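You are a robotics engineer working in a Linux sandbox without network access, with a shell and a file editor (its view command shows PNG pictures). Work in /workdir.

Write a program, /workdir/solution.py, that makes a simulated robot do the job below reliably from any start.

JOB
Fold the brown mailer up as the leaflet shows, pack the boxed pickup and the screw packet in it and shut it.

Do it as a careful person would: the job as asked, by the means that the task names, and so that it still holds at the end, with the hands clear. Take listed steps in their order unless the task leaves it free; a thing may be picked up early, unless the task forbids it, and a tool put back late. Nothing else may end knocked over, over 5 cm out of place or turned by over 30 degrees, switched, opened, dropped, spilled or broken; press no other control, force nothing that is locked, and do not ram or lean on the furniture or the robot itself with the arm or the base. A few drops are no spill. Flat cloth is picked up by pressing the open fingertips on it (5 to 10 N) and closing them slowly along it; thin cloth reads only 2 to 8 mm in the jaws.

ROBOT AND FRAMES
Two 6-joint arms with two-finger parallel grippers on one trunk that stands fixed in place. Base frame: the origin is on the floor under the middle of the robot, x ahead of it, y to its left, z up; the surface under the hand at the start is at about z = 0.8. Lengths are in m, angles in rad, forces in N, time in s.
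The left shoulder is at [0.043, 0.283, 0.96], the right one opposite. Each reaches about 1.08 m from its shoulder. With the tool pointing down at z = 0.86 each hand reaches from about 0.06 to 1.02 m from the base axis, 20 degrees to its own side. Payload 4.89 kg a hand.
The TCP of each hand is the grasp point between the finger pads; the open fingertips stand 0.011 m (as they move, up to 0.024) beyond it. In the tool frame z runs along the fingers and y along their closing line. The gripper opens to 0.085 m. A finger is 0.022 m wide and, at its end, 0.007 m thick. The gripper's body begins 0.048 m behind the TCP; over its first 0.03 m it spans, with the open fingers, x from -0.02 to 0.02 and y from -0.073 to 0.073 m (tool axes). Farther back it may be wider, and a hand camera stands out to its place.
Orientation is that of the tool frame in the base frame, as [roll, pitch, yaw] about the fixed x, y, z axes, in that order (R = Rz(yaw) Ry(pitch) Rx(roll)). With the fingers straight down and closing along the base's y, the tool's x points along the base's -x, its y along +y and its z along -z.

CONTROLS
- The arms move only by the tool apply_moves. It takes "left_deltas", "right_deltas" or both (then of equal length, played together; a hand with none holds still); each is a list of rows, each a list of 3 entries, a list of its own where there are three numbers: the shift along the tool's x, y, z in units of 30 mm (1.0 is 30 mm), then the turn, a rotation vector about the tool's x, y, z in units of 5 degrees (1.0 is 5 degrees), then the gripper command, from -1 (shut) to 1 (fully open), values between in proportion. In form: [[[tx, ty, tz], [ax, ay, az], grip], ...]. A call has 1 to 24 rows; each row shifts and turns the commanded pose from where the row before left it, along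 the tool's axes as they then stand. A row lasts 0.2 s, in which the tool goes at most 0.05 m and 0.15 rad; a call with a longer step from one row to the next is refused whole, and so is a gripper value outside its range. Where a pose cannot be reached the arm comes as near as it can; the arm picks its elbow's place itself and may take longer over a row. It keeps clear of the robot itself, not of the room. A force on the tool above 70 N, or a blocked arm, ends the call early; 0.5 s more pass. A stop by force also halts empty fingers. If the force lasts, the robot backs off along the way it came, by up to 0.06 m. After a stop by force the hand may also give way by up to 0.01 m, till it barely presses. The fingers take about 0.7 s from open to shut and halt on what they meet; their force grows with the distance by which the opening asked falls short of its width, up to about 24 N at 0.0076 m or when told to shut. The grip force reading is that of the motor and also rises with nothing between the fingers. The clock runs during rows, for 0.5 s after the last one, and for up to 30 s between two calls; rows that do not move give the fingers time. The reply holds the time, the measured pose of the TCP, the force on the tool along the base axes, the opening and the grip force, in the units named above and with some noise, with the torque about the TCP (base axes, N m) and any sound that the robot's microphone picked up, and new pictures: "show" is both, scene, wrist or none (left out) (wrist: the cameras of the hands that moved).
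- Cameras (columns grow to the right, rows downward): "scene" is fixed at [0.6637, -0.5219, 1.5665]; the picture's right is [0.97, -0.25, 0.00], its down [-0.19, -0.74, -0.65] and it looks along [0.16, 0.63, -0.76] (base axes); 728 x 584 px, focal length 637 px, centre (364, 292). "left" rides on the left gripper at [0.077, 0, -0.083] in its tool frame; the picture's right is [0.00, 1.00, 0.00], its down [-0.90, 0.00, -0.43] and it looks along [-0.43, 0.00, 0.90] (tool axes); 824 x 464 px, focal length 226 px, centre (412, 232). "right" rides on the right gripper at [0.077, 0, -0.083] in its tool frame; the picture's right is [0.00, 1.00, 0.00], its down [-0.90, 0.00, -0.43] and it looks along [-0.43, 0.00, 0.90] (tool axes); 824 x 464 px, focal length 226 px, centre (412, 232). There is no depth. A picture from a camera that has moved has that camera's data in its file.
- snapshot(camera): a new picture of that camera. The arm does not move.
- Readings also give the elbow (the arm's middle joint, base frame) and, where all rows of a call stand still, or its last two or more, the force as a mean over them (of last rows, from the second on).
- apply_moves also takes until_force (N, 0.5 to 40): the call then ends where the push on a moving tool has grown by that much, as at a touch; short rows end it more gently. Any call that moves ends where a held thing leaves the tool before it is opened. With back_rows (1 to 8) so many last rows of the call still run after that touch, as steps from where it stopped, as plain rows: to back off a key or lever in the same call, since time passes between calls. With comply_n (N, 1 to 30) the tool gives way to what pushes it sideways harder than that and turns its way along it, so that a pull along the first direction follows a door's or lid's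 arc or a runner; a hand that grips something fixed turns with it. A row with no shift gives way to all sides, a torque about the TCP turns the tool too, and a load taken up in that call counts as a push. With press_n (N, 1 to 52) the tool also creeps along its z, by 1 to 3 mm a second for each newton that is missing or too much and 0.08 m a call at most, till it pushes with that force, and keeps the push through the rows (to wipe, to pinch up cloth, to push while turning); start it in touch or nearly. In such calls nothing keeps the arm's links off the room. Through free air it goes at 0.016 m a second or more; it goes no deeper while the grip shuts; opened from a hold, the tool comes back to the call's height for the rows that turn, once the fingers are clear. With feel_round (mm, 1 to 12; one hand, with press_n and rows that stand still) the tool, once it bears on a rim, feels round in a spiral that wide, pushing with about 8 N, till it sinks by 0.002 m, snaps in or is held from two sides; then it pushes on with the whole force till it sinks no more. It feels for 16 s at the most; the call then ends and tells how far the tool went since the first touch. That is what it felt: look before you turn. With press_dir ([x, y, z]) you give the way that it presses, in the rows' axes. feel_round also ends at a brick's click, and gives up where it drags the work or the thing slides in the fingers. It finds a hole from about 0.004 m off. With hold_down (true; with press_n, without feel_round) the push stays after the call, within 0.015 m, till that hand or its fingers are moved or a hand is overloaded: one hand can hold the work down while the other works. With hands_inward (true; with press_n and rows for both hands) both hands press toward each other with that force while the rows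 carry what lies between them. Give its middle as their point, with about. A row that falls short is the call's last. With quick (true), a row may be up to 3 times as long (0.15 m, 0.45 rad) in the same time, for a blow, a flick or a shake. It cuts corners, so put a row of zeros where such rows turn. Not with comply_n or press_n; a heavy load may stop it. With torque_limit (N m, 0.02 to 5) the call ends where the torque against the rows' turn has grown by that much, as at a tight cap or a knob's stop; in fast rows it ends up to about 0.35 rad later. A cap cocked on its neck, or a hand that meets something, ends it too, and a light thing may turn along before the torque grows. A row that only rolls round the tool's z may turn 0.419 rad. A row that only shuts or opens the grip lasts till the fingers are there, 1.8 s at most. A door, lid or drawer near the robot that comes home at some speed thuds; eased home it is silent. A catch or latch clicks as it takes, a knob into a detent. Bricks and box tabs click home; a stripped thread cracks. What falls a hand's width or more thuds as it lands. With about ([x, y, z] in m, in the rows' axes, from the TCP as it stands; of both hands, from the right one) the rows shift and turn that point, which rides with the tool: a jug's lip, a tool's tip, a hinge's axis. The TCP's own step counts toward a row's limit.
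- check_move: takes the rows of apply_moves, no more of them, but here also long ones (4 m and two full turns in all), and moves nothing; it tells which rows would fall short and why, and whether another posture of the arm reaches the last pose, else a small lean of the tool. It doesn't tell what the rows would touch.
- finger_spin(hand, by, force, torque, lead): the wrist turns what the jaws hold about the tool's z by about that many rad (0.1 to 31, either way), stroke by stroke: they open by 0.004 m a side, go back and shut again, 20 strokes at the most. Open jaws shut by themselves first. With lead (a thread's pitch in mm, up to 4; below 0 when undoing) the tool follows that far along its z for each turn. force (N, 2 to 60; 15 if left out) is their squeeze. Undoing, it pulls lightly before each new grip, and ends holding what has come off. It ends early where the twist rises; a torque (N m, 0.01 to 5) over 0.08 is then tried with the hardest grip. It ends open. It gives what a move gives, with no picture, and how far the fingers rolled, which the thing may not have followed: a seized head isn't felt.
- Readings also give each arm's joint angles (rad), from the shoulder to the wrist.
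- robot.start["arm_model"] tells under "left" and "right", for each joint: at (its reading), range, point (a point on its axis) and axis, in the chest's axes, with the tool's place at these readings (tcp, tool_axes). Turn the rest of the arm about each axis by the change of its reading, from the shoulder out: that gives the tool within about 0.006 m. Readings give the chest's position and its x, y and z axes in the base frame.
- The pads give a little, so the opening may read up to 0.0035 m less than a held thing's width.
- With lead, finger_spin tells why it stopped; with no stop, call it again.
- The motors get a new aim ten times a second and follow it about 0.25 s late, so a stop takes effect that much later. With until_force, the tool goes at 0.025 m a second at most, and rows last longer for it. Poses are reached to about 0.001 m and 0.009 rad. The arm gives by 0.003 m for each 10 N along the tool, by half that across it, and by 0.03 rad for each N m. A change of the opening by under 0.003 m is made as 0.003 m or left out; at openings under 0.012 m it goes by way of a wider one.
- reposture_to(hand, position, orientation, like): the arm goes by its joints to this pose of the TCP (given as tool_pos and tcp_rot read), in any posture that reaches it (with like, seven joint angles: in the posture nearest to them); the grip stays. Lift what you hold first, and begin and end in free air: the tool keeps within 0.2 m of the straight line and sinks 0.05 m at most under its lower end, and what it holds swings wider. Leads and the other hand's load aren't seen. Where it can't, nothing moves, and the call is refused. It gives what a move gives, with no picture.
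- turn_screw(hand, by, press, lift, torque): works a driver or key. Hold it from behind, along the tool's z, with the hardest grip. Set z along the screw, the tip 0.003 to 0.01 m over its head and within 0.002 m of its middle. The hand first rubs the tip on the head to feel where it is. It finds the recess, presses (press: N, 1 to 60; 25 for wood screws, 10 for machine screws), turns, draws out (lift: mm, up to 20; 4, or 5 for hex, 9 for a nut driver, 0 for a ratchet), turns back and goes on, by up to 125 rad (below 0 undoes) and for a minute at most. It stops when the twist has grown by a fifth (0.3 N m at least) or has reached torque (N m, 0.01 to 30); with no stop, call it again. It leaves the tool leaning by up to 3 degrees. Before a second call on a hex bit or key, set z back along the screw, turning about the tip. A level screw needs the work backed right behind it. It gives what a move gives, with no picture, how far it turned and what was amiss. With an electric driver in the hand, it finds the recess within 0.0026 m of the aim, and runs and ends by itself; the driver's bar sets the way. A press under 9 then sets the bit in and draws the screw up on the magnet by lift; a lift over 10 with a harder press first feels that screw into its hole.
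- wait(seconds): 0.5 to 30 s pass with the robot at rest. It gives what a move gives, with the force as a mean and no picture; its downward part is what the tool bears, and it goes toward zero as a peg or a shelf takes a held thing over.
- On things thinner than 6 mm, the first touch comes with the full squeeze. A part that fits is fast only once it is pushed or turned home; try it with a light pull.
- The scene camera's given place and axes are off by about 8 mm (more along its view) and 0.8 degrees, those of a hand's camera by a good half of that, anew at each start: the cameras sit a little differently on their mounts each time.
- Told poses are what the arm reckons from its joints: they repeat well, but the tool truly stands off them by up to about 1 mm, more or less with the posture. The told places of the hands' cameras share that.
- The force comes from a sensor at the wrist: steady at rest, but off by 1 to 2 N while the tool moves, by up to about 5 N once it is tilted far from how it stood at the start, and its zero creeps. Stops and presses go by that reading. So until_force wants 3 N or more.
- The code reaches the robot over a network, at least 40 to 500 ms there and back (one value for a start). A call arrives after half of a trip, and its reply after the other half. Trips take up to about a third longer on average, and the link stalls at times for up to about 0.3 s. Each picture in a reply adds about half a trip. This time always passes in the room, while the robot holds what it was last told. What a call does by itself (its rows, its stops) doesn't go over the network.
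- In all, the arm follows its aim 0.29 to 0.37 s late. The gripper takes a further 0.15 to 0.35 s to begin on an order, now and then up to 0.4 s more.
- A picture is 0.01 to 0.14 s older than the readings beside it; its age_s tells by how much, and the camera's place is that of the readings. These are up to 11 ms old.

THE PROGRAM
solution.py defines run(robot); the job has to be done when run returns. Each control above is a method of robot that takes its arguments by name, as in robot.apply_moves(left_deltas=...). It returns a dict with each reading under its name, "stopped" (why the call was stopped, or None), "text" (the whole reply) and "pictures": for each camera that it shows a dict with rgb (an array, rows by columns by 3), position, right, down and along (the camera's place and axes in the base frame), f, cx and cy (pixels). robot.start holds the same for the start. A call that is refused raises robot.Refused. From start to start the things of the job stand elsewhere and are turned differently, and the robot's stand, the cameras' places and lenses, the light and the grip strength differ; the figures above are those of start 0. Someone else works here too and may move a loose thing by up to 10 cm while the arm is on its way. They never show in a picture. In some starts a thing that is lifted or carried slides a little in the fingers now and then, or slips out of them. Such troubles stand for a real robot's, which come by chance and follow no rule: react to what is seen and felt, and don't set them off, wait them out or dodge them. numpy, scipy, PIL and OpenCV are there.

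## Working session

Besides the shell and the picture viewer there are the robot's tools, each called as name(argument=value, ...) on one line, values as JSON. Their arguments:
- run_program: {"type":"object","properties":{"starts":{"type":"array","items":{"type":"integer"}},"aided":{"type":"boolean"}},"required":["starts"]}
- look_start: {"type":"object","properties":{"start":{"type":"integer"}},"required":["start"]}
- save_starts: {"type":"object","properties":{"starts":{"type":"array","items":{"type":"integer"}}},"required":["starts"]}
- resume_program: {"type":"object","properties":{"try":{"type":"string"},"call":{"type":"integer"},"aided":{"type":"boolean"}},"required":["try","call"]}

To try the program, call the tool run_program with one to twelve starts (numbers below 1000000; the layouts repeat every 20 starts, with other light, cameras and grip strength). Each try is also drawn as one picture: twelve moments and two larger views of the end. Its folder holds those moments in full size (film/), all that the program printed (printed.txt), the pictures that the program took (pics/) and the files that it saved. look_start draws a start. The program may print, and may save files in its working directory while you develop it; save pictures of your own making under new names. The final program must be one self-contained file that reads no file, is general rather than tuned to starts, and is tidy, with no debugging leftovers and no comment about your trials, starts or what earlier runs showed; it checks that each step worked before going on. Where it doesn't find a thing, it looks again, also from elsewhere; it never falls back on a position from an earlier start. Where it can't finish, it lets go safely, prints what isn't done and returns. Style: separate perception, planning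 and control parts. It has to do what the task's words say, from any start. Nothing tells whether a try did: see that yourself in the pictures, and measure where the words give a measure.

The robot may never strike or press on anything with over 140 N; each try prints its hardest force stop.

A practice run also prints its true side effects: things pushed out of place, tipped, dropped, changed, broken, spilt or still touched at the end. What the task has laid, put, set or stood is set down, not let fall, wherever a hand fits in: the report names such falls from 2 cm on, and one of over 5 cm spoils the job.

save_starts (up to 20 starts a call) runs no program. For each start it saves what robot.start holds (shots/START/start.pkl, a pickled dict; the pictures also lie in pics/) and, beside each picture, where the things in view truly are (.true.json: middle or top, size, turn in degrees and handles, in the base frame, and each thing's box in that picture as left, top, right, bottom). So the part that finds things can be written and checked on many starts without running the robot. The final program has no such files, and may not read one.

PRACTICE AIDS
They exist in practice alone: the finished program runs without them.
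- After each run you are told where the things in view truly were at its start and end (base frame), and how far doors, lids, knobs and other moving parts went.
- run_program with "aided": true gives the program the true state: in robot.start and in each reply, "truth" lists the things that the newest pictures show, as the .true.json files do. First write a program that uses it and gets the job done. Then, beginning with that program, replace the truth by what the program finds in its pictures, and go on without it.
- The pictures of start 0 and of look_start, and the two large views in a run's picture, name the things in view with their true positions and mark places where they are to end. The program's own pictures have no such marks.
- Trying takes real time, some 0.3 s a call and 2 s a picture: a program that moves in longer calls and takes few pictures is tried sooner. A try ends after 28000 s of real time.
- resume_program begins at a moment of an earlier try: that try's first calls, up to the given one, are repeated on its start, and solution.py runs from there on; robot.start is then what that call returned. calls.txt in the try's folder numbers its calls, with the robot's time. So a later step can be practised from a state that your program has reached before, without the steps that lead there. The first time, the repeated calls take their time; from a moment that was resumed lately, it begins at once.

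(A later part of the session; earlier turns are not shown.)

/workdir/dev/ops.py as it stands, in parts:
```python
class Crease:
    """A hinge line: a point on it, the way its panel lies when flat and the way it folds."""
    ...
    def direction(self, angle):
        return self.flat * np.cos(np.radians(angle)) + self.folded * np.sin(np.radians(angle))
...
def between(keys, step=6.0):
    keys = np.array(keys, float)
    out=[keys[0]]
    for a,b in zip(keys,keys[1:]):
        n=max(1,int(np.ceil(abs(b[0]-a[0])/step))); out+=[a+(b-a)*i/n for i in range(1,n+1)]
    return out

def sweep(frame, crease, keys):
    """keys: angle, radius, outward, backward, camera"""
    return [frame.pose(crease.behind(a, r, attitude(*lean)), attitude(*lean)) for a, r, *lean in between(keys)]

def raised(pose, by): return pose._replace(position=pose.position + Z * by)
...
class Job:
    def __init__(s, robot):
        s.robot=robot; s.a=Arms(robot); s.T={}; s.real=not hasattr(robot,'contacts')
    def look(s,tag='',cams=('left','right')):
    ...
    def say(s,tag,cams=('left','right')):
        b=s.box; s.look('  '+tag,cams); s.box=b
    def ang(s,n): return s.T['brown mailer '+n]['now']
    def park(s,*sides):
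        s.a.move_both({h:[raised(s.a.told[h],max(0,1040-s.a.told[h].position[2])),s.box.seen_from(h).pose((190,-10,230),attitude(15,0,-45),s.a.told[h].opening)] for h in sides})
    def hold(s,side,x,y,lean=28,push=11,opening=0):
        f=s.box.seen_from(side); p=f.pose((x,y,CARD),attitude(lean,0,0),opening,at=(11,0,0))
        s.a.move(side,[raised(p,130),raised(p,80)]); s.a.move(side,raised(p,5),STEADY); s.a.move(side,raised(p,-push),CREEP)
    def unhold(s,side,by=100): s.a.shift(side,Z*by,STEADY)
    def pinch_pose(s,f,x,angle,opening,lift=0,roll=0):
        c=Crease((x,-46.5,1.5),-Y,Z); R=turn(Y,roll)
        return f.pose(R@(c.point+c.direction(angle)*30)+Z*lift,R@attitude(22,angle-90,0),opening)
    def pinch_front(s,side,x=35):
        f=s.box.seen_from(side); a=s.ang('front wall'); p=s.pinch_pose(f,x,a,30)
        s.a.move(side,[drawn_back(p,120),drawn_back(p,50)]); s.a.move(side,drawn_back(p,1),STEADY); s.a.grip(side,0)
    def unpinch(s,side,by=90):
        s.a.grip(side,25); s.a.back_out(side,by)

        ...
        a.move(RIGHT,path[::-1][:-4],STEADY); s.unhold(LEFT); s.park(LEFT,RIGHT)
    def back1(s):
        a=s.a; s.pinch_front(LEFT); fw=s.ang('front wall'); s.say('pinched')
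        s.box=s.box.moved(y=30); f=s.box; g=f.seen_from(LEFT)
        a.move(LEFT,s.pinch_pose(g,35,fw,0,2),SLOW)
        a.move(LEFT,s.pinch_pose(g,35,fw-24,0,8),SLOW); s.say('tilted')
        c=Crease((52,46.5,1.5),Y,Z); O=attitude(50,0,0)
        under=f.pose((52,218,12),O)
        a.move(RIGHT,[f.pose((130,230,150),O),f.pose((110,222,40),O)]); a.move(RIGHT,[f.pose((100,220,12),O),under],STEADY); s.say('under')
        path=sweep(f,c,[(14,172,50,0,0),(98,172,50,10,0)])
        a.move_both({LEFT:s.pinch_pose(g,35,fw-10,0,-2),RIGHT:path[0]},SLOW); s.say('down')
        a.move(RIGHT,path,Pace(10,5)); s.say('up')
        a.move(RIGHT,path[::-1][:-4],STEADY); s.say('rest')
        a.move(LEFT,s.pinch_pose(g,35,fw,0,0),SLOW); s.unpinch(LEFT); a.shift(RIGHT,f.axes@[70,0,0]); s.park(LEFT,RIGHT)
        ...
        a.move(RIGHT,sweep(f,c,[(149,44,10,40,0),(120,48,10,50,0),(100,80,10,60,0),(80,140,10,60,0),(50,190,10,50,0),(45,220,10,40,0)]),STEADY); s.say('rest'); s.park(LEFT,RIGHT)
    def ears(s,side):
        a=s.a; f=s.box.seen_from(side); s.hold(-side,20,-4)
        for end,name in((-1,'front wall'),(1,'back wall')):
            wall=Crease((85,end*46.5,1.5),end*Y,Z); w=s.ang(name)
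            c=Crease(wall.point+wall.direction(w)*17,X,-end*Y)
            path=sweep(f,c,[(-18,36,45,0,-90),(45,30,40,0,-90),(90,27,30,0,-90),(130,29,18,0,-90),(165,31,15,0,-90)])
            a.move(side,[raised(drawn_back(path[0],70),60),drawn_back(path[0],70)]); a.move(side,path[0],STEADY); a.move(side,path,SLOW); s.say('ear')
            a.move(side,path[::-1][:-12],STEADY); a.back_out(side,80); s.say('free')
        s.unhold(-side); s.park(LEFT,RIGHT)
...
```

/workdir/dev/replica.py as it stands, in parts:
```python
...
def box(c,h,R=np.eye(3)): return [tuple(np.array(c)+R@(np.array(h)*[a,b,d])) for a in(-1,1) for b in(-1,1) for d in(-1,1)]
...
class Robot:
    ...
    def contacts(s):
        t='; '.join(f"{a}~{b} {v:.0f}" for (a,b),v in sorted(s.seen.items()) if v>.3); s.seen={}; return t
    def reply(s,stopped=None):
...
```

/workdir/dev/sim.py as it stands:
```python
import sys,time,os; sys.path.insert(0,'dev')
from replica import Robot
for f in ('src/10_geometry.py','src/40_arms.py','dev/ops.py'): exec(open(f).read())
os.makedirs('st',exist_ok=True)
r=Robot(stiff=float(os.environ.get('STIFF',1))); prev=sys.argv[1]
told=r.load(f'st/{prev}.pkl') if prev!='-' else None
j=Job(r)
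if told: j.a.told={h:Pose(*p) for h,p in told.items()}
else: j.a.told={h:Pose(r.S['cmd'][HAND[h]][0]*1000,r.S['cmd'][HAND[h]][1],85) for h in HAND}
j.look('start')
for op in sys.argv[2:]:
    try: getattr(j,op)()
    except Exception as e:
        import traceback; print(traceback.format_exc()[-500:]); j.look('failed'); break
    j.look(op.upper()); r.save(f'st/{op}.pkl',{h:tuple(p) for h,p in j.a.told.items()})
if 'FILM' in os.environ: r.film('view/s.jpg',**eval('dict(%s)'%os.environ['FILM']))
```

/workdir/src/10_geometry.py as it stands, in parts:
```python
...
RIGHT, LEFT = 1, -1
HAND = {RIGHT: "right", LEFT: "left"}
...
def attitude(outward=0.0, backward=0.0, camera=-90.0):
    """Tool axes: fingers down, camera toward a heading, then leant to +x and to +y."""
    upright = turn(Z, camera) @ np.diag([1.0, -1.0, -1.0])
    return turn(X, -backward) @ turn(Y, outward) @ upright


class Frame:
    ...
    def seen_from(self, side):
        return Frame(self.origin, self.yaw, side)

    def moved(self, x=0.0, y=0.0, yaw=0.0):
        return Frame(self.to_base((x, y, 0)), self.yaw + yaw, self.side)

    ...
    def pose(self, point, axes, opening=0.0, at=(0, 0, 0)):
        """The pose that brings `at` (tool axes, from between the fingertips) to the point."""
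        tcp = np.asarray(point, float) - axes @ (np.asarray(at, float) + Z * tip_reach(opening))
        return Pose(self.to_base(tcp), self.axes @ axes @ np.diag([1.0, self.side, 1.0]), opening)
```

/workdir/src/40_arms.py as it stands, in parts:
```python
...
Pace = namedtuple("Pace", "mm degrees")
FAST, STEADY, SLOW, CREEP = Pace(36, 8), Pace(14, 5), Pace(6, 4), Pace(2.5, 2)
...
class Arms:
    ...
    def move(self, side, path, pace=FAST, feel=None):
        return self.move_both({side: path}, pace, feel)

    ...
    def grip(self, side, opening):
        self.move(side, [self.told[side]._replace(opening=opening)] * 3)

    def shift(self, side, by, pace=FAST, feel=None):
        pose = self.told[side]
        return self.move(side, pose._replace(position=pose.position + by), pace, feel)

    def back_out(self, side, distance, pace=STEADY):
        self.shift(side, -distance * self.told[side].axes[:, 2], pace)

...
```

View /workdir/start0/pics/000_scene.png

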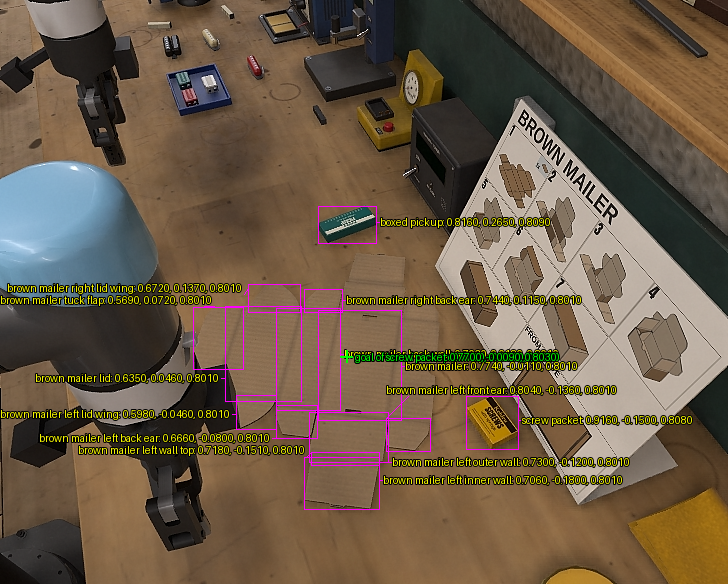

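```bash
cd /workdir && python3 - <<'E'
import re
t=open('dev/ops.py').read()
i=t.index("    def back1(s):"); j=t.index("    def ears(s,side):")
new='''    def back(s):
        a=s.a; s.pinch_front(LEFT); fw=s.ang('front wall'); s.say('pinched')
        s.box=s.box.moved(y=30); f=s.box; g=f.seen_from(LEFT)
        a.move(LEFT,s.pinch_pose(g,35,fw,0,2),SLOW)
        a.move(LEFT,s.pinch_pose(g,35,fw-24,0,8),SLOW); s.say('tilted')
        c=Crease((52,46.5,1.5),Y,Z); O=attitude(50,0,0)
        under=f.pose((52,218,12),O)
        a.move(RIGHT,[f.pose((130,230,150),O),f.pose((110,222,40),O)]); a.move(RIGHT,[f.pose((100,220,12),O),under],STEADY); s.say('under')
        a.move(LEFT,s.pinch_pose(g,35,fw-6,0,0),SLOW); s.unpinch(LEFT,50); s.say('down')
        s.hold(LEFT,15,-4)
        a.move(RIGHT,sweep(f,c,[(10,172,50,0,0),(72,172,50,0,0)]),Pace(10,5)); s.say('up')
        a.move(RIGHT,sweep(f,c,[(72,172,50,0,0),(36,172,50,0,0)]),STEADY); s.unhold(LEFT,60); s.say('rest')
        s.hold(LEFT,170,0,25,11,60)
        path=sweep(f,c,[(36,172,50,0,0),(100,172,50,0,0),(151,172,35,0,0)])
        a.move(RIGHT,path[:8],Pace(10,5)); s.say('mid'); a.move(RIGHT,path[8:],Pace(10,5)); s.say('over')
        a.move(RIGHT,path[::-1][:-5],STEADY); s.say('rest'); a.back_out(RIGHT,60); s.unhold(LEFT); s.park(LEFT,RIGHT)
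'''
open('dev/ops.py','w').write(t[:i]+new+t[j:])
E
python3 dev/sim.py front back; cat runs/011*/calls.txt | tail -5; ls runs; cat dev/vis.py | head -60
```

```text
start t=35 ([403, -1, 802], -87, 0) fw=75 L[0 0 0]w0 R[0 0 0]w0
  pinched t=39 ([403, -1, 802], -87, 0) fw=75 L[0 0 0]w3 R[0 0 0]w0
       L+pad~L-pad 6; L+pad~front wall 27; L-pad~front wall 27; R+pad~R-pad 25
  tilted t=42 ([433, 0, 815], -87, 8) fw=61 L[ 0 -1 -1]w3 R[0 0 0]w0
       L+pad~front wall 26; L-pad~front wall 27; R+pad~R-pad 25
  under t=47 ([433, 2, 814], -86, 8) fw=61 L[ 0 -1 -1]w3 R[0 0 0]w0
       L+pad~front wall 26; L-pad~front wall 27; R+pad~R-pad 26
  down t=50 ([433, 2, 808], -86, 8) fw=75 L[0 0 0]w23 R[0 0 0]w0
       L+pad~front wall 30; L-pad~front wall 30; R+follower~lid 7; R+pad~R-pad 27; R+pad~tuck flap 2
  up t=60 ([434, 3, 802], -85, 0) bw=71 fw=75 l=9 tf=2 L[ 0  0 37]w0 R[2 1 0]w0
       L+pad~L-pad 27; L+pad~base 25; L-pad~base 23; R+follower~tuck flap 4; R+pad~R-pad 26; R+pad~tuck flap 2
  rest t=64 ([427, 7, 802], -83, 0) bw=36 fw=75 l=2 L[0 0 0]w0 R[0 0 0]w0
       L+pad~L-pad 27; L+pad~base 24; L-pad~base 22; R+follower~tuck flap 3; R+pad~R-pad 26; R+pad~tuck flap 0
  mid t=72 ([393, 8, 827], -95, 10) bw=54 fw=75 liw=4 low=2 lwt=4 l=6 L[1 1 7]w59 R[1 1 1]w0
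       L+pad~L-pad 6; L+pad~bench 13; L+pad~left inner wall 3; L+pad~left wall top 1; L-pad~left inner wall 9; R+follower~tuck flap 2; R+pad~R-pad 26; R+pad~tuck flap 1
  over t=78 ([275, 85, 813], -137, 5) bw=45 fw=75 low=2 lwt=2 l=4 L[-1  1  6]w59 R[2 1 1]w0
       L+pad~bench 5; L-pad~left inner wall 3; L-pad~left outer wall 2; L-pad~left wall top 4; R+follower~lid 1; R+follower~right lid wing 1; R+follower~tuck flap 3; R+link~tuck flap 3; R+pad~R-pad 26; R+pad~tuck flap 2; R-link~tuck flap 1
  rest t=85 ([276, 83, 801], -136, 0) bw=31 fw=75 L[0 1 6]w59 R[0 0 0]w0
       L+pad~bench 4; L-pad~left outer wall 4; R+follower~right lid wing 1; R+follower~tuck flap 1; R+link~tuck flap 1; R+pad~R-pad 25; R+pad~tuck flap 1; R-link~tuck flap 1
BACK t=90 ([-396, 840, -48598], 62, 100) bw=34 fw=75 l=2 L[0 0 0]w59 R[0 0 0]w0
       L+pad~bench 4; L-pad~left inner wall 1; L-pad~left outer wall 2; L-pad~left wall top 0; R+pad~R-pad 25
58 141.9 s apply_moves
59 145.1 s apply_moves
60 147.0 s apply_moves
61 149.7 s apply_moves
62 151.3 s apply_moves
002_start4
003_start13
004_start13
005_start13
006_start13
007_start13
008_start13
009_start13
010_start13
011_start13
import cv2,json,numpy as np,glob,sys
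def load(p):
    d=json.load(open(p[:-4]+'.json')); d={k:np.array(v) for k,v in d.items()}; d['rgb']=cv2.imread(p)[:,:,::-1].copy(); return d
def proj(d,P):
    v=P-d['position']; z=v@d['along']; return np.stack([d['cx']+d['f']*(v@d['right'])/z,d['cy']+d['f']*(v@d['down'])/z],-1),z
def rect(d,c,yaw,xr,yr,res,z=0.803):
    a=np.radians(yaw); X,Y=np.meshgrid(np.arange(xr[0],xr[1],res),np.arange(yr[1],yr[0],-res))
    P=np.stack([c[0]+np.cos(a)*X-np.sin(a)*Y,c[1]+np.sin(a)*X+np.cos(a)*Y,X*0+z],-1)
    uv,zz=proj(d,P); uv[zz<0]=-9
    return cv2.remap(d['rgb'],(uv[...,0]-.5).astype('f4'),(uv[...,1]-.5).astype('f4'),cv2.INTER_CUBIC)
def sheet(files,out,cols=2,scale=1.0,gamma=0.8):
    ims=[]
    for f in files:
        im=cv2.imread(f); im=(255*(im/255.)**gamma).astype('u1'); im=cv2.resize(im,None,fx=scale,fy=scale,interpolation=cv2.INTER_AREA)
        cv2.putText(im,f.split('/')[-1][:-4],(4,16),0,.55,(0,255,255),1); ims.append(im)
    H=max(i.shape[0] for i in ims); W=max(i.shape[1] for i in ims); R=-(-len(ims)//cols)
    S=np.zeros((R*H,cols*W,3),'u1')
    for k,i in enumerate(ims): S[k//cols*H:k//cols*H+i.shape[0],k%cols*W:k%cols*W+i.shape[1]]=i
    cv2.imwrite(out,S)
```

```bash
cd /workdir && python3 - <<'E'
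t=open('dev/ops.py').read()
i=t.index("        a.move(RIGHT,sweep(f,c,[(72,172,50,0,0),(36,172"); j=t.index("    def ears(s,side):")
new='''        a.move(RIGHT,sweep(f,c,[(72,172,50,0,0),(26,172,50,0,0)]),STEADY); a.shift(RIGHT,f.axes@[60,30,0]); s.unhold(LEFT); s.park(LEFT,RIGHT)
    def back2(s):
        a=s.a; f=s.box; a0=s.ang('back wall'); c=Crease((55,46.5,1.5),Y,Z)
        s.hold(LEFT,170,0,27,12,40)
        path=sweep(f,c,[(a0-10,178,50,0,0),(100,178,50,5,0),(151,178,35,0,0)])
        side=path[0]._replace(position=path[0].position+f.axes@[60,30,0])
        a.move(RIGHT,[raised(side,90),side]); a.move(RIGHT,path[0],STEADY)
        a.move(RIGHT,path[:10],Pace(10,5)); s.say('mid'); a.move(RIGHT,path[10:],Pace(10,5)); s.say('over')
        a.move(RIGHT,path[::-1][:-7],STEADY); s.say('rest'); a.back_out(RIGHT,60); s.unhold(LEFT); s.park(LEFT,RIGHT)
'''
t=t[:i]+new+t[j:]
t=t.replace("def back(s):","def back1(s):")
open('dev/ops.py','w').write(t)
E
cat > dev/mk.py <<'E'
import sys
t=''.join(open(f).read() for f in ('src/10_geometry.py','src/40_arms.py','dev/ops.py'))
t+=f'''
def run(robot):
    j=Job(robot); j.look('start',('scene','left','right'))
    for op in {sys.argv[1:]!r}:
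        try: getattr(j,op)()
        except Exception as e:
            import traceback; print(traceback.format_exc()[-500:]); j.look('failed',('scene','left','right')); break
        j.look(op.upper(),('scene','left','right'))
    print(j.a.heard)
'''
open('solution.py','w').write(t)
E
python3 dev/sim.py front back1 back2 earsR | tail -24 | sed 's/[LR]+pad~[LR]-pad [0-9]*;*//g'; python3 dev/mk.py back1 back2; tail -12 runs/011*/printed.txt
```

```text
  down t=50 ([433, 2, 808], -86, 8) fw=75 L[0 0 0]w23 R[0 0 0]w0
       L+pad~front wall 30; L-pad~front wall 30; R+follower~lid 7;  R+pad~tuck flap 2
  up t=60 ([434, 3, 802], -85, 0) bw=71 fw=75 l=9 tf=2 L[ 0  0 37]w0 R[2 1 0]w0
        L+pad~base 25; L-pad~base 23; R+follower~tuck flap 4;  R+pad~tuck flap 2
BACK1 t=69 ([434, 2, 802], -85, 0) bw=31 fw=75 L[0 0 0]w0 R[0 0 0]w0
        L+pad~base 24; L-pad~base 22; R+follower~tuck flap 3; 
  mid t=82 ([412, 4, 827], -92, 10) bw=55 fw=75 liw=4 low=2 lwt=4 l=6 L[ 1 -1  6]w41 R[1 1 0]w0
        L+pad~left inner wall 17; L-pad~left inner wall 17; R+follower~tuck flap 1;  R+pad~tuck flap 1
  over t=88 ([282, 79, 812], -140, 4) bw=48 fw=75 low=2 lwt=2 l=4 L[ 0 -1  4]w41 R[1 1 0]w0
       L+pad~left inner wall 4; L-pad~left inner wall 2; L-pad~left wall top 5; R+follower~lid 1; R+follower~right lid wing 1; R+follower~tuck flap 2; R+link~tuck flap 2;  R+pad~tuck flap 1; R-link~tuck flap 1
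  rest t=95 ([284, 76, 801], -139, 0) bw=31 fw=75 L[0 0 5]w41 R[0 0 0]w0
       L+pad~left inner wall 3; L-pad~left wall top 3; R+follower~right lid wing 1; R+follower~tuck flap 1; R+link~tuck flap 1;  R+pad~tuck flap 4; R-link~tuck flap 1
BACK2 t=101 ([-594, 122, -39516], 52, 133) bw=34 fw=75 l=2 L[0 0 0]w39 R[0 0 0]w0
       L+pad~left inner wall 2; L-pad~left wall top 3; 
  ear t=126 ([-7792, 843, -3781123], -7, 129) bw=34 fw=75 l=2 L[0 0 0]w0 R[0 0 0]w0
        
  free t=132 ([-9629, 993, -5592124], 25, 102) bw=34 fw=75 l=2 L[0 0 0]w0 R[0 0 0]w0
        
  ear t=142 ([-12483, 1300, -9395194], 64, 113) bw=34 fw=75 l=2 L[0 0 0]w0 R[0 0 0]w0
        
  free t=148 ([-14275, 1392, -12147985], 168, 111) bw=34 fw=75 l=2 L[0 0 0]w0 R[0 0 0]w0
        
EARSR t=152 ([-15596, 1590, -14497530], 24, 148) bw=34 fw=75 l=2 L[0 0 0]w0 R[0 0 0]w0
        
free t=126.2 ([0.391, -0.036, 0.802], -102.0, 0) fw=58
130 r tip [-30.1 -17.5  39.5] err [-0.1 -0.7  0.2] F [ 1.  -4.4  1.9] w 0.0 []
 t=131.3 ([0.391, -0.036, 0.801], -102.0, 0) fw=128
free t=134.1 ([0.391, -0.036, 0.802], -102.0, 0) fw=67
145 r tip [-29.8 -10.1  32.7] err [ 0.3 -2.1  2.3] F [ 0.8 -6.9  7.9] w 0.0 []
 t=139.2 ([0.391, -0.036, 0.801], -102.0, 0) fw=140 lfe=-6 rfe=-5
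free t=141.9 ([0.391, -0.036, 0.802], -102.0, 0) fw=76 lfe=-1 rfe=-1
STOP stopped in row 6 (right hand): the force on the tool changed by as much as was asked; the 
160 r tip [-30.3  -7.1  31. ] err [-0.1 -0.3 -0.1] F [ 1.  -3.3  4.8] w 0.0 []
 t=147.0 ([0.393, -0.036, 0.801], -101.0, 0) fw=143 lfe=-14 rfe=-14
free t=149.7 ([0.393, -0.036, 0.801], -101.0, 0) fw=81 lfe=-2 rfe=-2
 t=151.3 ([0.393, -0.036, 0.802], -101.0, 0) fw=81 lfe=-2 rfe=-2
```

```bash
cd /workdir && sed -i 's/s.hold(LEFT,170,0,27,12,40)/s.hold(LEFT,170,0,27,11)/; s/(72,172,50,0,0)/(80,172,50,0,0)/g' dev/ops.py && python3 - <<'E'
t=open('dev/replica.py').read()
t=t.replace("""if v>.3); s.seen={}""","""if v>.3 and not(a[0]==b[0] and 'pad' in a and 'pad' in b)); s.seen={}""")
open('dev/replica.py','w').write(t)
E
python3 dev/sim.py front back1 back2  | tail -12
```

```text
  up t=60 ([434, 3, 802], -85, 0) bw=77 fw=75 l=10 tf=3 L[ 0 -1 43]w0 R[0 1 1]w0
       L+driver~lid 1; L+pad~base 24; L-pad~base 23; R+follower~tuck flap 5; R+pad~tuck flap 2
BACK1 t=70 ([434, 2, 802], -85, 0) bw=35 fw=75 L[0 0 0]w0 R[0 0 0]w0
       L+driver~lid 0; L+pad~base 24; L-pad~base 22; R+follower~tuck flap 3
  mid t=83 ([431, 2, 815], -86, 5) bw=70 fw=75 liw=2 low=2 lwt=2 l=7 L[ 0  0 40]w0 R[0 1 0]w0
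       L+pad~left inner wall 22; L-pad~left inner wall 21; R+follower~tuck flap 2; R+pad~tuck flap 1
  over t=89 ([416, 2, 803], -91, 0) bw=133 fw=75 lbe=-3 l=20 rbe=-3 tf=2 L[-1  0 40]w0 R[5 1 2]w0
       L+pad~left inner wall 22; L-pad~left inner wall 20; R+pad~tuck flap 5
  rest t=95 ([413, 2, 802], -92, 0) bw=70 fw=75 l=6 L[ 0  0 37]w0 R[0 0 0]w0
       L+pad~left inner wall 21; L-pad~left inner wall 21; R+follower~tuck flap 1; R+pad~tuck flap 4
BACK2 t=101 ([413, 1, 802], -92, 0) bw=70 fw=75 l=6 L[0 0 0]w0 R[0 0 0]w0
       L+pad~left inner wall 19; L-pad~left inner wall 21
```

```bash
cd /workdir && python3 - <<'E'
t=open('dev/ops.py').read()
i=t.index("    def back2(s):"); j=t.index("    def ears(s,side):")
new='''    def back2(s):
        a=s.a; f=s.box; a0=s.ang('back wall'); c=Crease((-40,46.5,1.5),Y,Z)
        s.hold(LEFT,165,0,28,11); O=attitude(12,0,-90)
        path=[f.pose(c.point+c.direction(t)*r,O,at=(-12,0,-20)) for t,r in between([(a0-3,212),(a0,200),(88,200)])]+sweep(f,c,[(100,182,12,0,-90),(150,182,12,0,-90)])
        a.move(RIGHT,[f.pose((60,150,260),O),raised(path[0],60)]); a.move(RIGHT,path[0],STEADY)
        a.move(RIGHT,path[:10],Pace(10,5)); s.say('mid'); a.move(RIGHT,path[10:],Pace(10,5)); s.say('over')
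        a.move(RIGHT,path[::-1][:-4],STEADY); s.say('rest'); a.back_out(RIGHT,70); s.unhold(LEFT); s.park(LEFT,RIGHT)
'''
t=t[:i]+new+t[j:]
t=t.replace("O=attitude(50,0,0)","O=attitude(50,0,-180)").replace(",172,50,0,0)",",172,50,0,-180)")
t+='''    def lift(s,side):
        a=s.a; f=s.box.seen_from(side); g=s.box.seen_from(-side); s.pinch_front(-side,25); fw=s.ang('front wall')
        a.move(-side,s.pinch_pose(g,25,fw-9,0,22),SLOW); s.say('lifted')
        O=attitude(42,0,-90); c=Crease((88,0,1.5),X,Z)
        a.move(side,[f.pose((250,0,120),O),f.pose((240,0,40),O)]); a.move(side,[f.pose((235,0,8),O),f.pose((196,0,8),O)],STEADY); s.say('under')
        a.move(-side,s.pinch_pose(g,25,fw-3,0,6),SLOW); s.unpinch(-side,50); s.say('down')
        s.hold(-side,35,-3,22)
        path=sweep(f,c,[(8,110,42,0,-90),(45,110,35,0,-90),(94,108,15,0,-90)])
        a.move(side,path[:7],SLOW); s.say('half'); a.move(side,path[7:],SLOW); s.say('up')
        a.move(side,path[::-1][:-4],STEADY); a.back_out(side,40); s.unhold(-side); s.park(LEFT,RIGHT)
    def roll(s,side):
        a=s.a; f=s.box.seen_from(side); s.hold(-side,35,-3,22); O=attitude(0,0,-90)
        a0=s.ang(HAND[side]+' outer wall'); c=Crease((88,0,1.5),X,Z)
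        jaws=lambda x,z,w:f.pose((x+w/2,0,z),O,w)
        path=[jaws(*(c.point+c.direction(t)*r)[::2]+(17,-14),70) for t,r in between([(a0-2,136),(a0,125),(85,125)])]
        top=Crease((85,0,61),Z,-X)
        path+=[jaws(*(top.point+top.direction(t)*50+top.direction(t+90)*-1.5)[::2]+(7.5,0),70) for t, in between([(10,),(88,)],10)]
        a.move(side,raised(path[0],60)); a.move(side,path[0],STEADY); a.move(side,path[:-5],SLOW); s.say('lean'); a.move(side,path[-5:],SLOW); s.say('level')
        for x,z,w in((40,48,62),(45,34,52),(56,22,37),(68,16,23),(79.7,14,9.8)):
            a.move(side,[jaws(x,z,w)]*2,CREEP); s.say(f'w{w}')
        a.grip(side,0); s.say('shut'); a.grip(side,25); s.say('open'); a.back_out(side,80); s.unhold(-side); s.park(LEFT,RIGHT)
    def liftR(s): s.lift(RIGHT)
    def liftL(s): s.lift(LEFT)
    def rollR(s): s.roll(RIGHT)
    def rollL(s): s.roll(LEFT)
'''
open('dev/ops.py','w').write(t)
E
python3 dev/sim.py front back1 back2 earsR earsL liftR rollR | tail -62 | cut -c1-230
```

```text
BACK1 t=73 ([434, 2, 802], -85, 0) bw=35 fw=75 l=2 L[0 0 0]w0 R[0 0 0]w0
       L+driver~lid 0; L+pad~base 24; L-pad~base 22; R-follower~tuck flap 3
  mid t=88 ([434, 1, 802], -85, 0) bw=35 fw=75 l=2 L[ 0  0 39]w0 R[0 0 0]w0
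       L+pad~left inner wall 24; L-pad~left inner wall 23; R-pad~tuck flap 1
  over t=93 ([434, 1, 802], -85, 0) bw=35 fw=75 l=2 L[ 0  0 39]w0 R[0 0 0]w0
       L+pad~left inner wall 19; L-pad~left inner wall 20
  rest t=100 ([434, 1, 802], -85, 0) bw=35 fw=75 l=2 L[ 0  0 39]w0 R[0 0 0]w0
       L+pad~left inner wall 19; L-pad~left inner wall 20
BACK2 t=107 ([434, 0, 802], -85, 0) bw=35 fw=75 l=2 L[0 0 0]w0 R[0 0 0]w0
       L+pad~left inner wall 19; L-pad~left inner wall 20
  ear t=122 ([434, 1, 802], -85, 0) bw=35 fw=69 l=2 rfe=161 L[-1  0 42]w0 R[0 2 1]w0
       L+pad~base 25; L-coupler~front wall 1; L-pad~base 23; R+follower~right front ear 5; R+pad~right front ear 3
  free t=128 ([434, 1, 802], -85, 0) bw=35 fw=75 l=2 rfe=90 L[ 0  0 44]w0 R[0 0 0]w0
       L+pad~base 24; L-pad~base 22; R+follower~right front ear 1; R+pad~right front ear 3
  ear t=138 ([434, 1, 802], -85, 0) bw=35 fw=75 l=2 rfe=90 L[ 0  0 41]w0 R[0 0 0]w0
       L+pad~base 25; L-pad~base 22; R-pad~right back ear 16
  free t=144 ([434, 1, 802], -85, 0) bw=35 fw=75 l=2 rfe=90 L[ 0  0 41]w0 R[0 0 0]w0
       L+pad~base 24; L-pad~base 22; R-pad~right back ear 4
EARSR t=149 ([434, 0, 802], -85, 0) bw=35 fw=75 l=2 rfe=90 L[0 0 0]w0 R[0 0 0]w0
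       L+pad~base 15; L-pad~base 13
  ear t=165 ([434, -1, 802], -85, 0) bw=35 fw=68 lfe=161 l=2 rfe=90 L[-1  1  1]w0 R[ 0  0 41]w0
       L-follower~left front ear 4; L-pad~left front ear 4; R+coupler~front wall 2; R+pad~base 21; R-pad~base 23
  free t=171 ([434, -1, 802], -85, 0) bw=35 fw=75 lfe=90 l=2 rfe=90 L[0 0 0]w0 R[ 0  0 41]w0
       L-follower~left front ear 1; L-pad~left front ear 2; R+pad~base 20; R-pad~base 22
  ear t=181 ([434, -1, 802], -85, 0) bw=35 fw=75 lfe=90 l=2 rfe=90 L[0 0 0]w0 R[ 0  0 41]w0
       L+pad~left back ear 16; L-pad~left back ear 15; R+pad~base 20; R-pad~base 22
  free t=187 ([434, -1, 802], -85, 0) bw=35 fw=75 lfe=90 l=2 rfe=90 L[0 0 0]w0 R[ 0  0 41]w0
       L+pad~left back ear 4; R+pad~base 20; R-pad~base 22
EARSL t=191 ([434, 0, 802], -85, 0) bw=35 fw=75 lfe=90 l=2 rfe=90 L[0 0 0]w0 R[0 0 0]w0
       R+pad~base 13; R-pad~base 15
  lifted t=196 ([433, 0, 817], -85, 6) bw=35 fw=61 lfe=90 l=2 rfe=90 L[0 1 0]w3 R[0 0 0]w0
       L+pad~front wall 27; L-pad~front wall 27
  under t=200 ([429, 14, 821], -83, 11) bw=35 fw=72 lfe=90 l=2 rbe=2 rfe=90 riw=6 row=11 rwt=5 L[-14  -4   1]w3 R[16  6  3]w0
       L+pad~front wall 27; L-pad~front wall 31; R+pad~right inner wall 22
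  down t=203 ([431, 19, 802], -84, 0) bw=35 fw=75 lfe=90 l=2 rfe=90 riw=2 row=2 rwt=2 L[0 0 0]w23 R[0 0 0]w0
       L+pad~front wall 27; L-pad~front wall 30; R+pad~right inner wall 23
  half t=210 ([431, 19, 802], -84, 0) bw=35 fw=75 lfe=90 l=2 rfe=90 riw=2 row=2 rwt=2 L[ 2  0 39]w0 R[0 0 0]w0
       L+pad~base 20; L-pad~base 20
  up t=215 ([431, 19, 802], -84, 0) bw=35 fw=75 lfe=90 l=2 rfe=90 riw=2 row=2 rwt=2 L[ 0  0 39]w0 R[0 0 0]w0
       L+pad~base 20; L-pad~base 19
LIFTR t=223 ([431, 19, 802], -84, 0) bw=35 fw=75 lfe=90 l=2 rfe=90 riw=2 row=2 rwt=2 L[0 0 0]w0 R[0 0 0]w0
       L+pad~base 20; L-pad~base 19
  lean t=243 ([432, 20, 802], -83, 0) bw=35 fw=75 lfe=90 l=2 rfe=90 riw=2 row=2 rwt=2 L[ 0  0 39]w0 R[0 0 0]w69
       L+pad~base 24; L-pad~base 22; R+pad~bench 16; R-pad~bench 16
  level t=245 ([432, 20, 802], -83, 0) bw=35 fw=75 lfe=90 l=2 rfe=90 riw=2 row=2 rwt=2 L[-1  0 42]w0 R[0 0 0]w69
       L+pad~base 22; L-pad~base 21
  w62 t=247 ([432, 20, 802], -83, 0) bw=35 fw=75 lfe=90 l=2 rfe=90 riw=2 row=2 rwt=2 L[ 0  0 38]w0 R[0 0 0]w61
       L+pad~base 22; L-pad~base 21
  w52 t=249 ([432, 20, 802], -83, 0) bw=35 fw=75 lfe=90 l=2 rfe=90 riw=2 row=2 rwt=2 L[ 0  0 40]w0 R[0 0 0]w51
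       L+pad~base 24; L-pad~base 21
  w37 t=250 ([432, 20, 802], -83, 0) bw=35 fw=75 lfe=90 l=2 rfe=90 riw=2 row=2 rwt=2 L[ 0  0 39]w0 R[0 0 0]w36
       L+pad~base 22; L-pad~base 21
  w23 t=251 ([432, 20, 802], -83, 0) bw=35 fw=75 lfe=90 l=2 rfe=90 riw=2 row=2 rwt=2 L[ 0  0 39]w0 R[0 0 0]w21
       L+pad~base 22; L-pad~base 20
  w9.8 t=253 ([432, 20, 802], -83, 0) bw=35 fw=75 lfe=90 l=2 rfe=90 riw=2 row=2 rwt=2 L[ 0  0 38]w0 R[0 0 0]w8
       L+pad~base 22; L-pad~base 21
  shut t=253 ([432, 20, 802], -82, 0) bw=35 fw=75 lfe=90 l=2 rfe=89 riw=2 row=2 rwt=2 L[ 0  0 38]w0 R[-1  4  1]w3
       L+pad~base 21; L-pad~base 21; R+pad~right front ear 32; R-pad~right front ear 30
  open t=254 ([432, 20, 802], -82, 0) bw=35 fw=75 lfe=90 l=2 rfe=90 riw=2 row=2 rwt=2 L[ 0  0 39]w0 R[0 0 0]w23
       L+pad~base 22; L-pad~base 21; R+pad~right front ear 18; R-pad~right front ear 17
ROLLR t=260 ([432, 19, 802], -82, 0) bw=35 fw=75 lfe=90 l=2 rfe=90 riw=2 row=2 rwt=2 L[0 0 0]w0 R[0 0 0]w23
       L+pad~base 22; L-pad~base 21
```

```bash
cd /workdir && sed -i 's/at=(-12,0,-20)/at=(12,0,-20)/' dev/ops.py && python3 dev/sim.py back1 back2 | cut -c1-230
```

```text
start t=73 ([434, 2, 802], -85, 0) bw=35 fw=75 l=2 L[0 0 0]w0 R[0 0 0]w0
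  mid t=88 ([432, 1, 802], -86, 0) bw=75 fw=75 l=9 tf=3 L[ 0  0 39]w0 R[0 1 1]w0
       L+pad~left inner wall 24; L-pad~left inner wall 23; R+pad~tuck flap 1; R-pad~tuck flap 1
  over t=94 ([429, 0, 802], -86, 0) bw=132 fw=75 lbe=-2 l=23 rbe=-2 tf=4 L[ 0  0 40]w0 R[0 0 2]w0
       L+pad~left inner wall 23; L-pad~left inner wall 23; R+pad~tuck flap 2; R-pad~tuck flap 2
  rest t=101 ([429, 0, 802], -87, 0) bw=69 fw=75 l=9 L[-3  0  5]w0 R[0 0 0]w0
       L+pad~left inner wall 21; L-pad~left inner wall 21; R+pad~tuck flap 0; R-pad~tuck flap 2
BACK2 t=108 ([429, -1, 802], -87, 0) bw=69 fw=75 l=9 L[0 0 0]w0 R[0 0 0]w0
       L+pad~left inner wall 20; L-pad~left inner wall 20
```

```bash
cd /workdir && python3 dev/mk.py back1 back2
```

```text
(no output)
```

resume_program(try="011_start13", call=62, aided=true)

```text
start 13: the program crashed; ended at 152 s after 4 calls; force stops 0; side effects: none; picture: runs/012_start13/film.png
truly, at the start (base frame, m): brown mailer middle [0.629, -0.102, 0.801], turned -83.0 degrees; boxed pickup middle [0.871, 0.053, 0.809], turned -164.0 degrees; brown mailer inside top [0.633, -0.101, 0.803], turned -83.0 degrees; screw packet middle [0.763, -0.382, 0.808], turned -101.0 degrees; brown mailer right front ear middle [0.567, -0.215, 0.801], turned to -0.0 degrees (shut 90.0, open 0.0); brown mailer right inner wall middle [0.65, -0.283, 0.801], turned to -0.0 degrees (shut 90.0, open 0.0); brown mailer right wall top middle [0.647, -0.252, 0.801], turned to -0.0 degrees (shut 90.0, open 0.0); brown mailer right outer wall middle [0.643, -0.219, 0.801], turned to -0.0 degrees (shut 90.0, open 0.0); brown mailer front wall middle [0.554, -0.11, 0.801], turned to -0.0 degrees (shut 90.0, open 0.0); brown mailer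 right back ear middle [0.715, -0.197, 0.801], turned to 0.0 degrees (shut 90.0, open 0.0); felt polishing block middle [0.539, -0.557, 0.818], turned -104.0 degrees; brown mailer back wall middle [0.705, -0.093, 0.801], turned to -0.0 degrees (shut 90.0, open 0.0); brown mailer right lid wing middle [0.79, -0.182, 0.801], turned to 0.0 degrees (shut 90.0, open 0.0); brown mailer left front ear middle [0.543, -0.006, 0.801], turned to -0.0 degrees (shut 90.0, open 0.0); brown mailer left outer wall middle [0.616, 0.015, 0.801], turned to -0.0 degrees (shut 90.0, open 0.0); brown mailer lid middle [0.779, -0.084, 0.801], turned to -0.0 degrees (shut 90.0, open 0.0)
truly, at the end (base frame, m): brown mailer middle [0.393, -0.036, 0.802], turned -101.0 degrees; boxed pickup middle [0.871, 0.053, 0.809], turned -164.0 degrees; brown mailer inside top [0.397, -0.037, 0.803], turned -101.0 degrees; screw packet middle [0.763, -0.382, 0.808], turned -101.0 degrees; brown mailer left front ear middle [0.363, 0.077, 0.829], turned to -1.7 degrees (shut 90.0, open 0.0); brown mailer left outer wall middle [0.416, 0.08, 0.802], turned to -0.0 degrees (shut 90.0, open 0.0); brown mailer left wall top middle [0.422, 0.112, 0.802], turned to 0.1 degrees (shut 90.0, open 0.0); brown mailer left back ear middle [0.486, 0.053, 0.802], turned to 0.3 degrees (shut 90.0, open 0.0); brown mailer left inner wall middle [0.428, 0.143, 0.802], turned to -0.0 degrees (shut 90.0, open 0.0); brown mailer front wall middle [0.343, -0.026, 0.83], turned to 81.2 degrees (shut 90.0, open 0.0); brown mailer right front ear middle [0.323, -0.129, 0.829], turned to -1.7 degrees (shut 90.0, open 0.0); brown mailer back wall middle [0.468, -0.051, 0.802], turned to 0.0 degrees (shut 90.0, open 0.0);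 brown mailer left lid wing middle [0.559, 0.031, 0.802], turned to 0.2 degrees (shut 90.0, open 0.0); brown mailer right outer wall middle [0.371, -0.152, 0.802], turned to 0.0 degrees (shut 90.0, open 0.0); brown mailer lid middle [0.541, -0.065, 0.802], turned to -0.0 degrees (shut 90.0, open 0.0); brown mailer right wall top middle [0.364, -0.184, 0.802], turned to -0.0 degrees (shut 90.0, open 0.0)
truly, parts that move: brown mailer right front ear turns from 90 (shut) to 0 (open) degrees: -0 at the start, -14.4 to 0.1 on the way, -1.7 at the end; brown mailer right inner wall turns from 90 (shut) to 0 (open) degrees: -0 at the start, -0 to -0 on the way, 0 at the end; brown mailer right wall top turns from 90 (shut) to 0 (open) degrees: -0 at the start, -0 to -0 on the way, -0 at the end; brown mailer right outer wall turns from 90 (shut) to 0 (open) degrees: -0 at the start, -0 to -0 on the way, 0 at the end; brown mailer front wall turns from 90 (shut) to 0 (open) degrees: -0 at the start, -0 to 142.6 on the way, 81.2 at the end; brown mailer right back ear turns from 90 (shut) to 0 (open) degrees: 0 at the start, 0 to 0.1 on the way, 0.1 at the end; brown mailer back wall turns from 90 (shut) to 0 (open) degrees: -0 at the start, -0 to -0 on the way, 0 at the end; brown mailer right lid wing turns from 90 (shut) to 0 (open) degrees: 0 at the start, 0 to 0 on the way, 0 at the end
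start t=151 ([393, -36, 802], -101, 0) fw=81 lfe=-2 rfe=-2 L[0 1 1]w0 R[1 0 0]w0
Traceback (most recent call last):
  File "solution.py", line 297, in run
    j=Job(robot); j.look('start',('scene','left','right'))
                  ~~~~~~^^^^^^^^^^^^^^^^^^^^^^^^^^^^^^^^^^
  File "solution.py", line 208, in look
    c=s.robot.contacts()
Refused: no such method
```

```bash
cd /workdir && sed -i "s/s.real=not hasattr(robot,'contacts')/s.real='chest position' in robot.start/" dev/ops.py && cat >> dev/ops.py <<'E'
    def P(s): s.park(LEFT,RIGHT)
E
python3 dev/mk.py P back1 back2
```

```text
(no output)
```

resume_program(try="011_start13", call=62, aided=true)

```text
start 13: the program ran to its end; ended at 252 s after 62 calls; force stops 0; side effects: none; picture: runs/013_start13/film.png
truly, at the start (base frame, m): brown mailer middle [0.629, -0.102, 0.801], turned -83.0 degrees; boxed pickup middle [0.871, 0.053, 0.809], turned -164.0 degrees; brown mailer inside top [0.633, -0.101, 0.803], turned -83.0 degrees; screw packet middle [0.763, -0.382, 0.808], turned -101.0 degrees; brown mailer right front ear middle [0.567, -0.215, 0.801], turned to -0.0 degrees (shut 90.0, open 0.0); brown mailer right inner wall middle [0.65, -0.283, 0.801], turned to -0.0 degrees (shut 90.0, open 0.0); brown mailer right wall top middle [0.647, -0.252, 0.801], turned to -0.0 degrees (shut 90.0, open 0.0); brown mailer right outer wall middle [0.643, -0.219, 0.801], turned to -0.0 degrees (shut 90.0, open 0.0); brown mailer front wall middle [0.554, -0.11, 0.801], turned to -0.0 degrees (shut 90.0, open 0.0); brown mailer right back ear middle [0.715, -0.197, 0.801], turned to 0.0 degrees (shut 90.0, open 0.0); felt polishing block middle [0.539, -0.557, 0.818],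 turned -104.0 degrees; brown mailer back wall middle [0.705, -0.093, 0.801], turned to -0.0 degrees (shut 90.0, open 0.0); brown mailer right lid wing middle [0.79, -0.182, 0.801], turned to 0.0 degrees (shut 90.0, open 0.0); brown mailer left front ear middle [0.543, -0.006, 0.801], turned to -0.0 degrees (shut 90.0, open 0.0); brown mailer left outer wall middle [0.616, 0.015, 0.801], turned to -0.0 degrees (shut 90.0, open 0.0); brown mailer lid middle [0.779, -0.084, 0.801], turned to -0.0 degrees (shut 90.0, open 0.0)
truly, at the end (base frame, m): brown mailer middle [0.423, -0.042, 0.805], turned -101.0 degrees; boxed pickup middle [0.871, 0.053, 0.809], turned -164.0 degrees; brown mailer inside top [0.427, -0.043, 0.806], turned -101.0 degrees; screw packet middle [0.763, -0.382, 0.808], turned -101.0 degrees; brown mailer left front ear middle [0.392, 0.071, 0.836], turned to -1.7 degrees (shut 90.0, open 0.0); brown mailer right front ear middle [0.351, -0.135, 0.836], turned to -1.7 degrees (shut 90.0, open 0.0); brown mailer left inner wall middle [0.459, 0.137, 0.805], turned to 0.5 degrees (shut 90.0, open 0.0); brown mailer right inner wall middle [0.386, -0.221, 0.805], turned to 0.0 degrees (shut 90.0, open 0.0); brown mailer left wall top middle [0.452, 0.106, 0.805], turned to -0.5 degrees (shut 90.0, open 0.0); brown mailer right wall top middle [0.393, -0.19, 0.805], turned to 0.0 degrees (shut 90.0, open 0.0); brown mailer left outer wall middle [0.446, 0.074, 0.805], turned to 0.0 degrees (shut 90.0, open 0.0); brown mailer right outer wall middle [0.399, -0.158, 0.805], turned to 0.2 degrees (shut 90.0, open 0.0); brown mailer left back ear middle [0.516, 0.046, 0.802], turned to 0.3 degrees (shut 90.0, open 0.0); brown mailer right back ear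 middle [0.475, -0.16, 0.802], turned to 0.1 degrees (shut 90.0, open 0.0); brown mailer front wall middle [0.372, -0.032, 0.837], turned to 75.3 degrees (shut 90.0, open 0.0); brown mailer left lid wing middle [0.588, 0.025, 0.812], turned to 0.2 degrees (shut 90.0, open 0.0)
truly, parts that move: brown mailer right front ear turns from 90 (shut) to 0 (open) degrees: -0 at the start, -1.7 to -0 on the way, -1.7 at the end; brown mailer right inner wall turns from 90 (shut) to 0 (open) degrees: -0 at the start, -0 to -0 on the way, 0 at the end; brown mailer right wall top turns from 90 (shut) to 0 (open) degrees: -0 at the start, -0 to -0 on the way, 0 at the end; brown mailer right outer wall turns from 90 (shut) to 0 (open) degrees: -0 at the start, -0 to 0.2 on the way, 0.2 at the end; brown mailer front wall turns from 90 (shut) to 0 (open) degrees: -0 at the start, -0 to 81.3 on the way, 75.3 at the end; brown mailer right back ear turns from 90 (shut) to 0 (open) degrees: 0 at the start, 0 to 0.1 on the way, 0.1 at the end; brown mailer back wall turns from 90 (shut) to 0 (open) degrees: -0 at the start, -0 to 12.1 on the way, 4.1 at the end; brown mailer right lid wing turns from 90 (shut) to 0 (open) degrees: 0 at the start, 0 to 0.1 on the way, 0.1 at the end
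start t=151 ([393, -36, 802], -101, 0) fw=81 lfe=-2 rfe=-2 L[0 1 1]w0 R[1 0 0]w0
P t=155 ([393, -36, 802], -101, 0) fw=81 lfe=-2 rfe=-2 L[0 0 0]w0 R[0 0 1]w0
  pinched t=161 ([392, -36, 802], -101, 0) fw=81 lfe=-2 rfe=-2 L[-1  1  1]w3 R[0 0 1]w0
  tilted t=165 ([423, -42, 808], -101, 2) fw=56 lfe=-2 rfe=-2 L[-1  1  0]w3 R[0 0 2]w0
  under t=172 ([423, -42, 808], -101, 2) fw=56 lfe=-2 rfe=-2 L[-1  1  0]w3 R[1 0 2]w0
  down t=178 ([423, -42, 802], -101, 0) fw=75 lfe=-2 rfe=-2 L[-1  0  0]w25 R[1 0 2]w0
  up t=190 ([423, -42, 801], -101, 0) fw=75 lfe=-2 rfe=-2 L[ 0 -5 26]w0 R[1 0 2]w0
BACK1 t=204 ([423, -42, 801], -101, 0) fw=75 lfe=-2 rfe=-2 L[0 1 0]w0 R[1 0 1]w0
  mid t=222 ([422, -42, 802], -101, 0) bw=12 fw=75 lfe=-2 l=40 tf=8 L[ 0 -7 32]w0 R[1 2 2]w0
  over t=233 ([422, -42, 802], -101, 0) bw=4 fw=75 lfe=-2 l=15 rfe=-2 L[ 0 -7 32]w0 R[0 0 1]w0
  rest t=244 ([422, -42, 802], -101, 0) bw=2 fw=75 lfe=-2 l=13 L[ 0 -7 32]w0 R[0 0 2]w0
BACK2 t=252 ([423, -42, 805], -101, 4) fw=75 lfe=-2 rfe=-2 L[ 0 -1  0]w0 R[0 0 1]w0
[]
```

```bash
cd /workdir && sed -i "s/fw-24,0,8)/fw-34,0,8)/; s/a0=s.ang('back wall'); c=Crease((-40/a0=s.ang('back wall'); assert a0>20; c=Crease((-40/; s/fw-9,0,22/fw-18,0,22/" dev/ops.py && sed -i "s/a=s.a; f=s.box.seen_from(side); s.hold(-side,20,-4)/a=s.a; f=s.box.seen_from(side); assert s.ang('back wall')>60; s.hold(-side,20,0,22)/" dev/ops.py && python3 dev/sim.py back2 earsR earsL | cut -c1-200 | grep -v "^  free" | grep -B1 -A1 "ear t\|EARS" | grep -v '^--'; python3 dev/mk.py P back1 back2 earsR earsL
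```

```text
start t=108 ([429, -1, 802], -87, 0) bw=69 fw=75 l=9 L[0 0 0]w0 R[0 0 0]w0
  ear t=123 ([429, 0, 802], -86, 0) bw=69 fw=68 l=9 rfe=161 L[-1  0 38]w0 R[1 2 1]w0
       L+pad~base 20; L-coupler~front wall 1; L-pad~base 21; R+follower~right front ear 5; R+pad~right front ear 4
       L+pad~base 21; L-pad~base 20; R+follower~right front ear 1; R+pad~right front ear 2
  ear t=139 ([429, 0, 802], -87, 0) bw=62 fw=75 l=8 rbe=161 rfe=90 L[-1  0 39]w0 R[ 1 -1  1]w0
       L+driver~lid 1; L+pad~base 21; L-pad~base 21; R+follower~right back ear 4; R+pad~right back ear 4; Rblock~right lid wing 6
       L+pad~base 19; L-pad~base 21; R+follower~right back ear 1; R+pad~right back ear 3
EARSR t=150 ([429, -1, 802], -86, 0) bw=69 fw=75 l=9 rbe=90 rfe=90 L[0 0 0]w0 R[0 0 0]w0
       L+pad~base 13; L-pad~base 14
  ear t=165 ([429, -2, 802], -87, 0) bw=70 fw=68 lfe=162 l=9 rbe=90 rfe=90 L[-1  1  1]w0 R[ 1  0 39]w0
       L-follower~left front ear 5; L-pad~left front ear 4; R+coupler~front wall 1; R+pad~base 21; R-pad~base 20
       L-follower~left front ear 1; L-pad~left front ear 2; R+pad~base 20; R-pad~base 21
  ear t=181 ([429, -2, 802], -87, 0) bw=62 fw=75 lbe=160 lfe=91 l=8 rbe=90 rfe=90 L[-1 -1  1]w0 R[ 1  0 41]w0
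       L-follower~left back ear 4; L-pad~left back ear 4; Lblock~left lid wing 6; R+pad~base 21; R-driver~lid 1; R-pad~base 20
       L-follower~left back ear 1; L-pad~left back ear 2; R+pad~base 21; R-pad~base 21
EARSL t=192 ([429, -1, 802], -87, 0) bw=70 fw=75 lbe=90 lfe=91 l=9 rbe=90 rfe=90 L[0 0 0]w0 R[0 0 0]w0
       R+pad~base 14; R-pad~base 14
```

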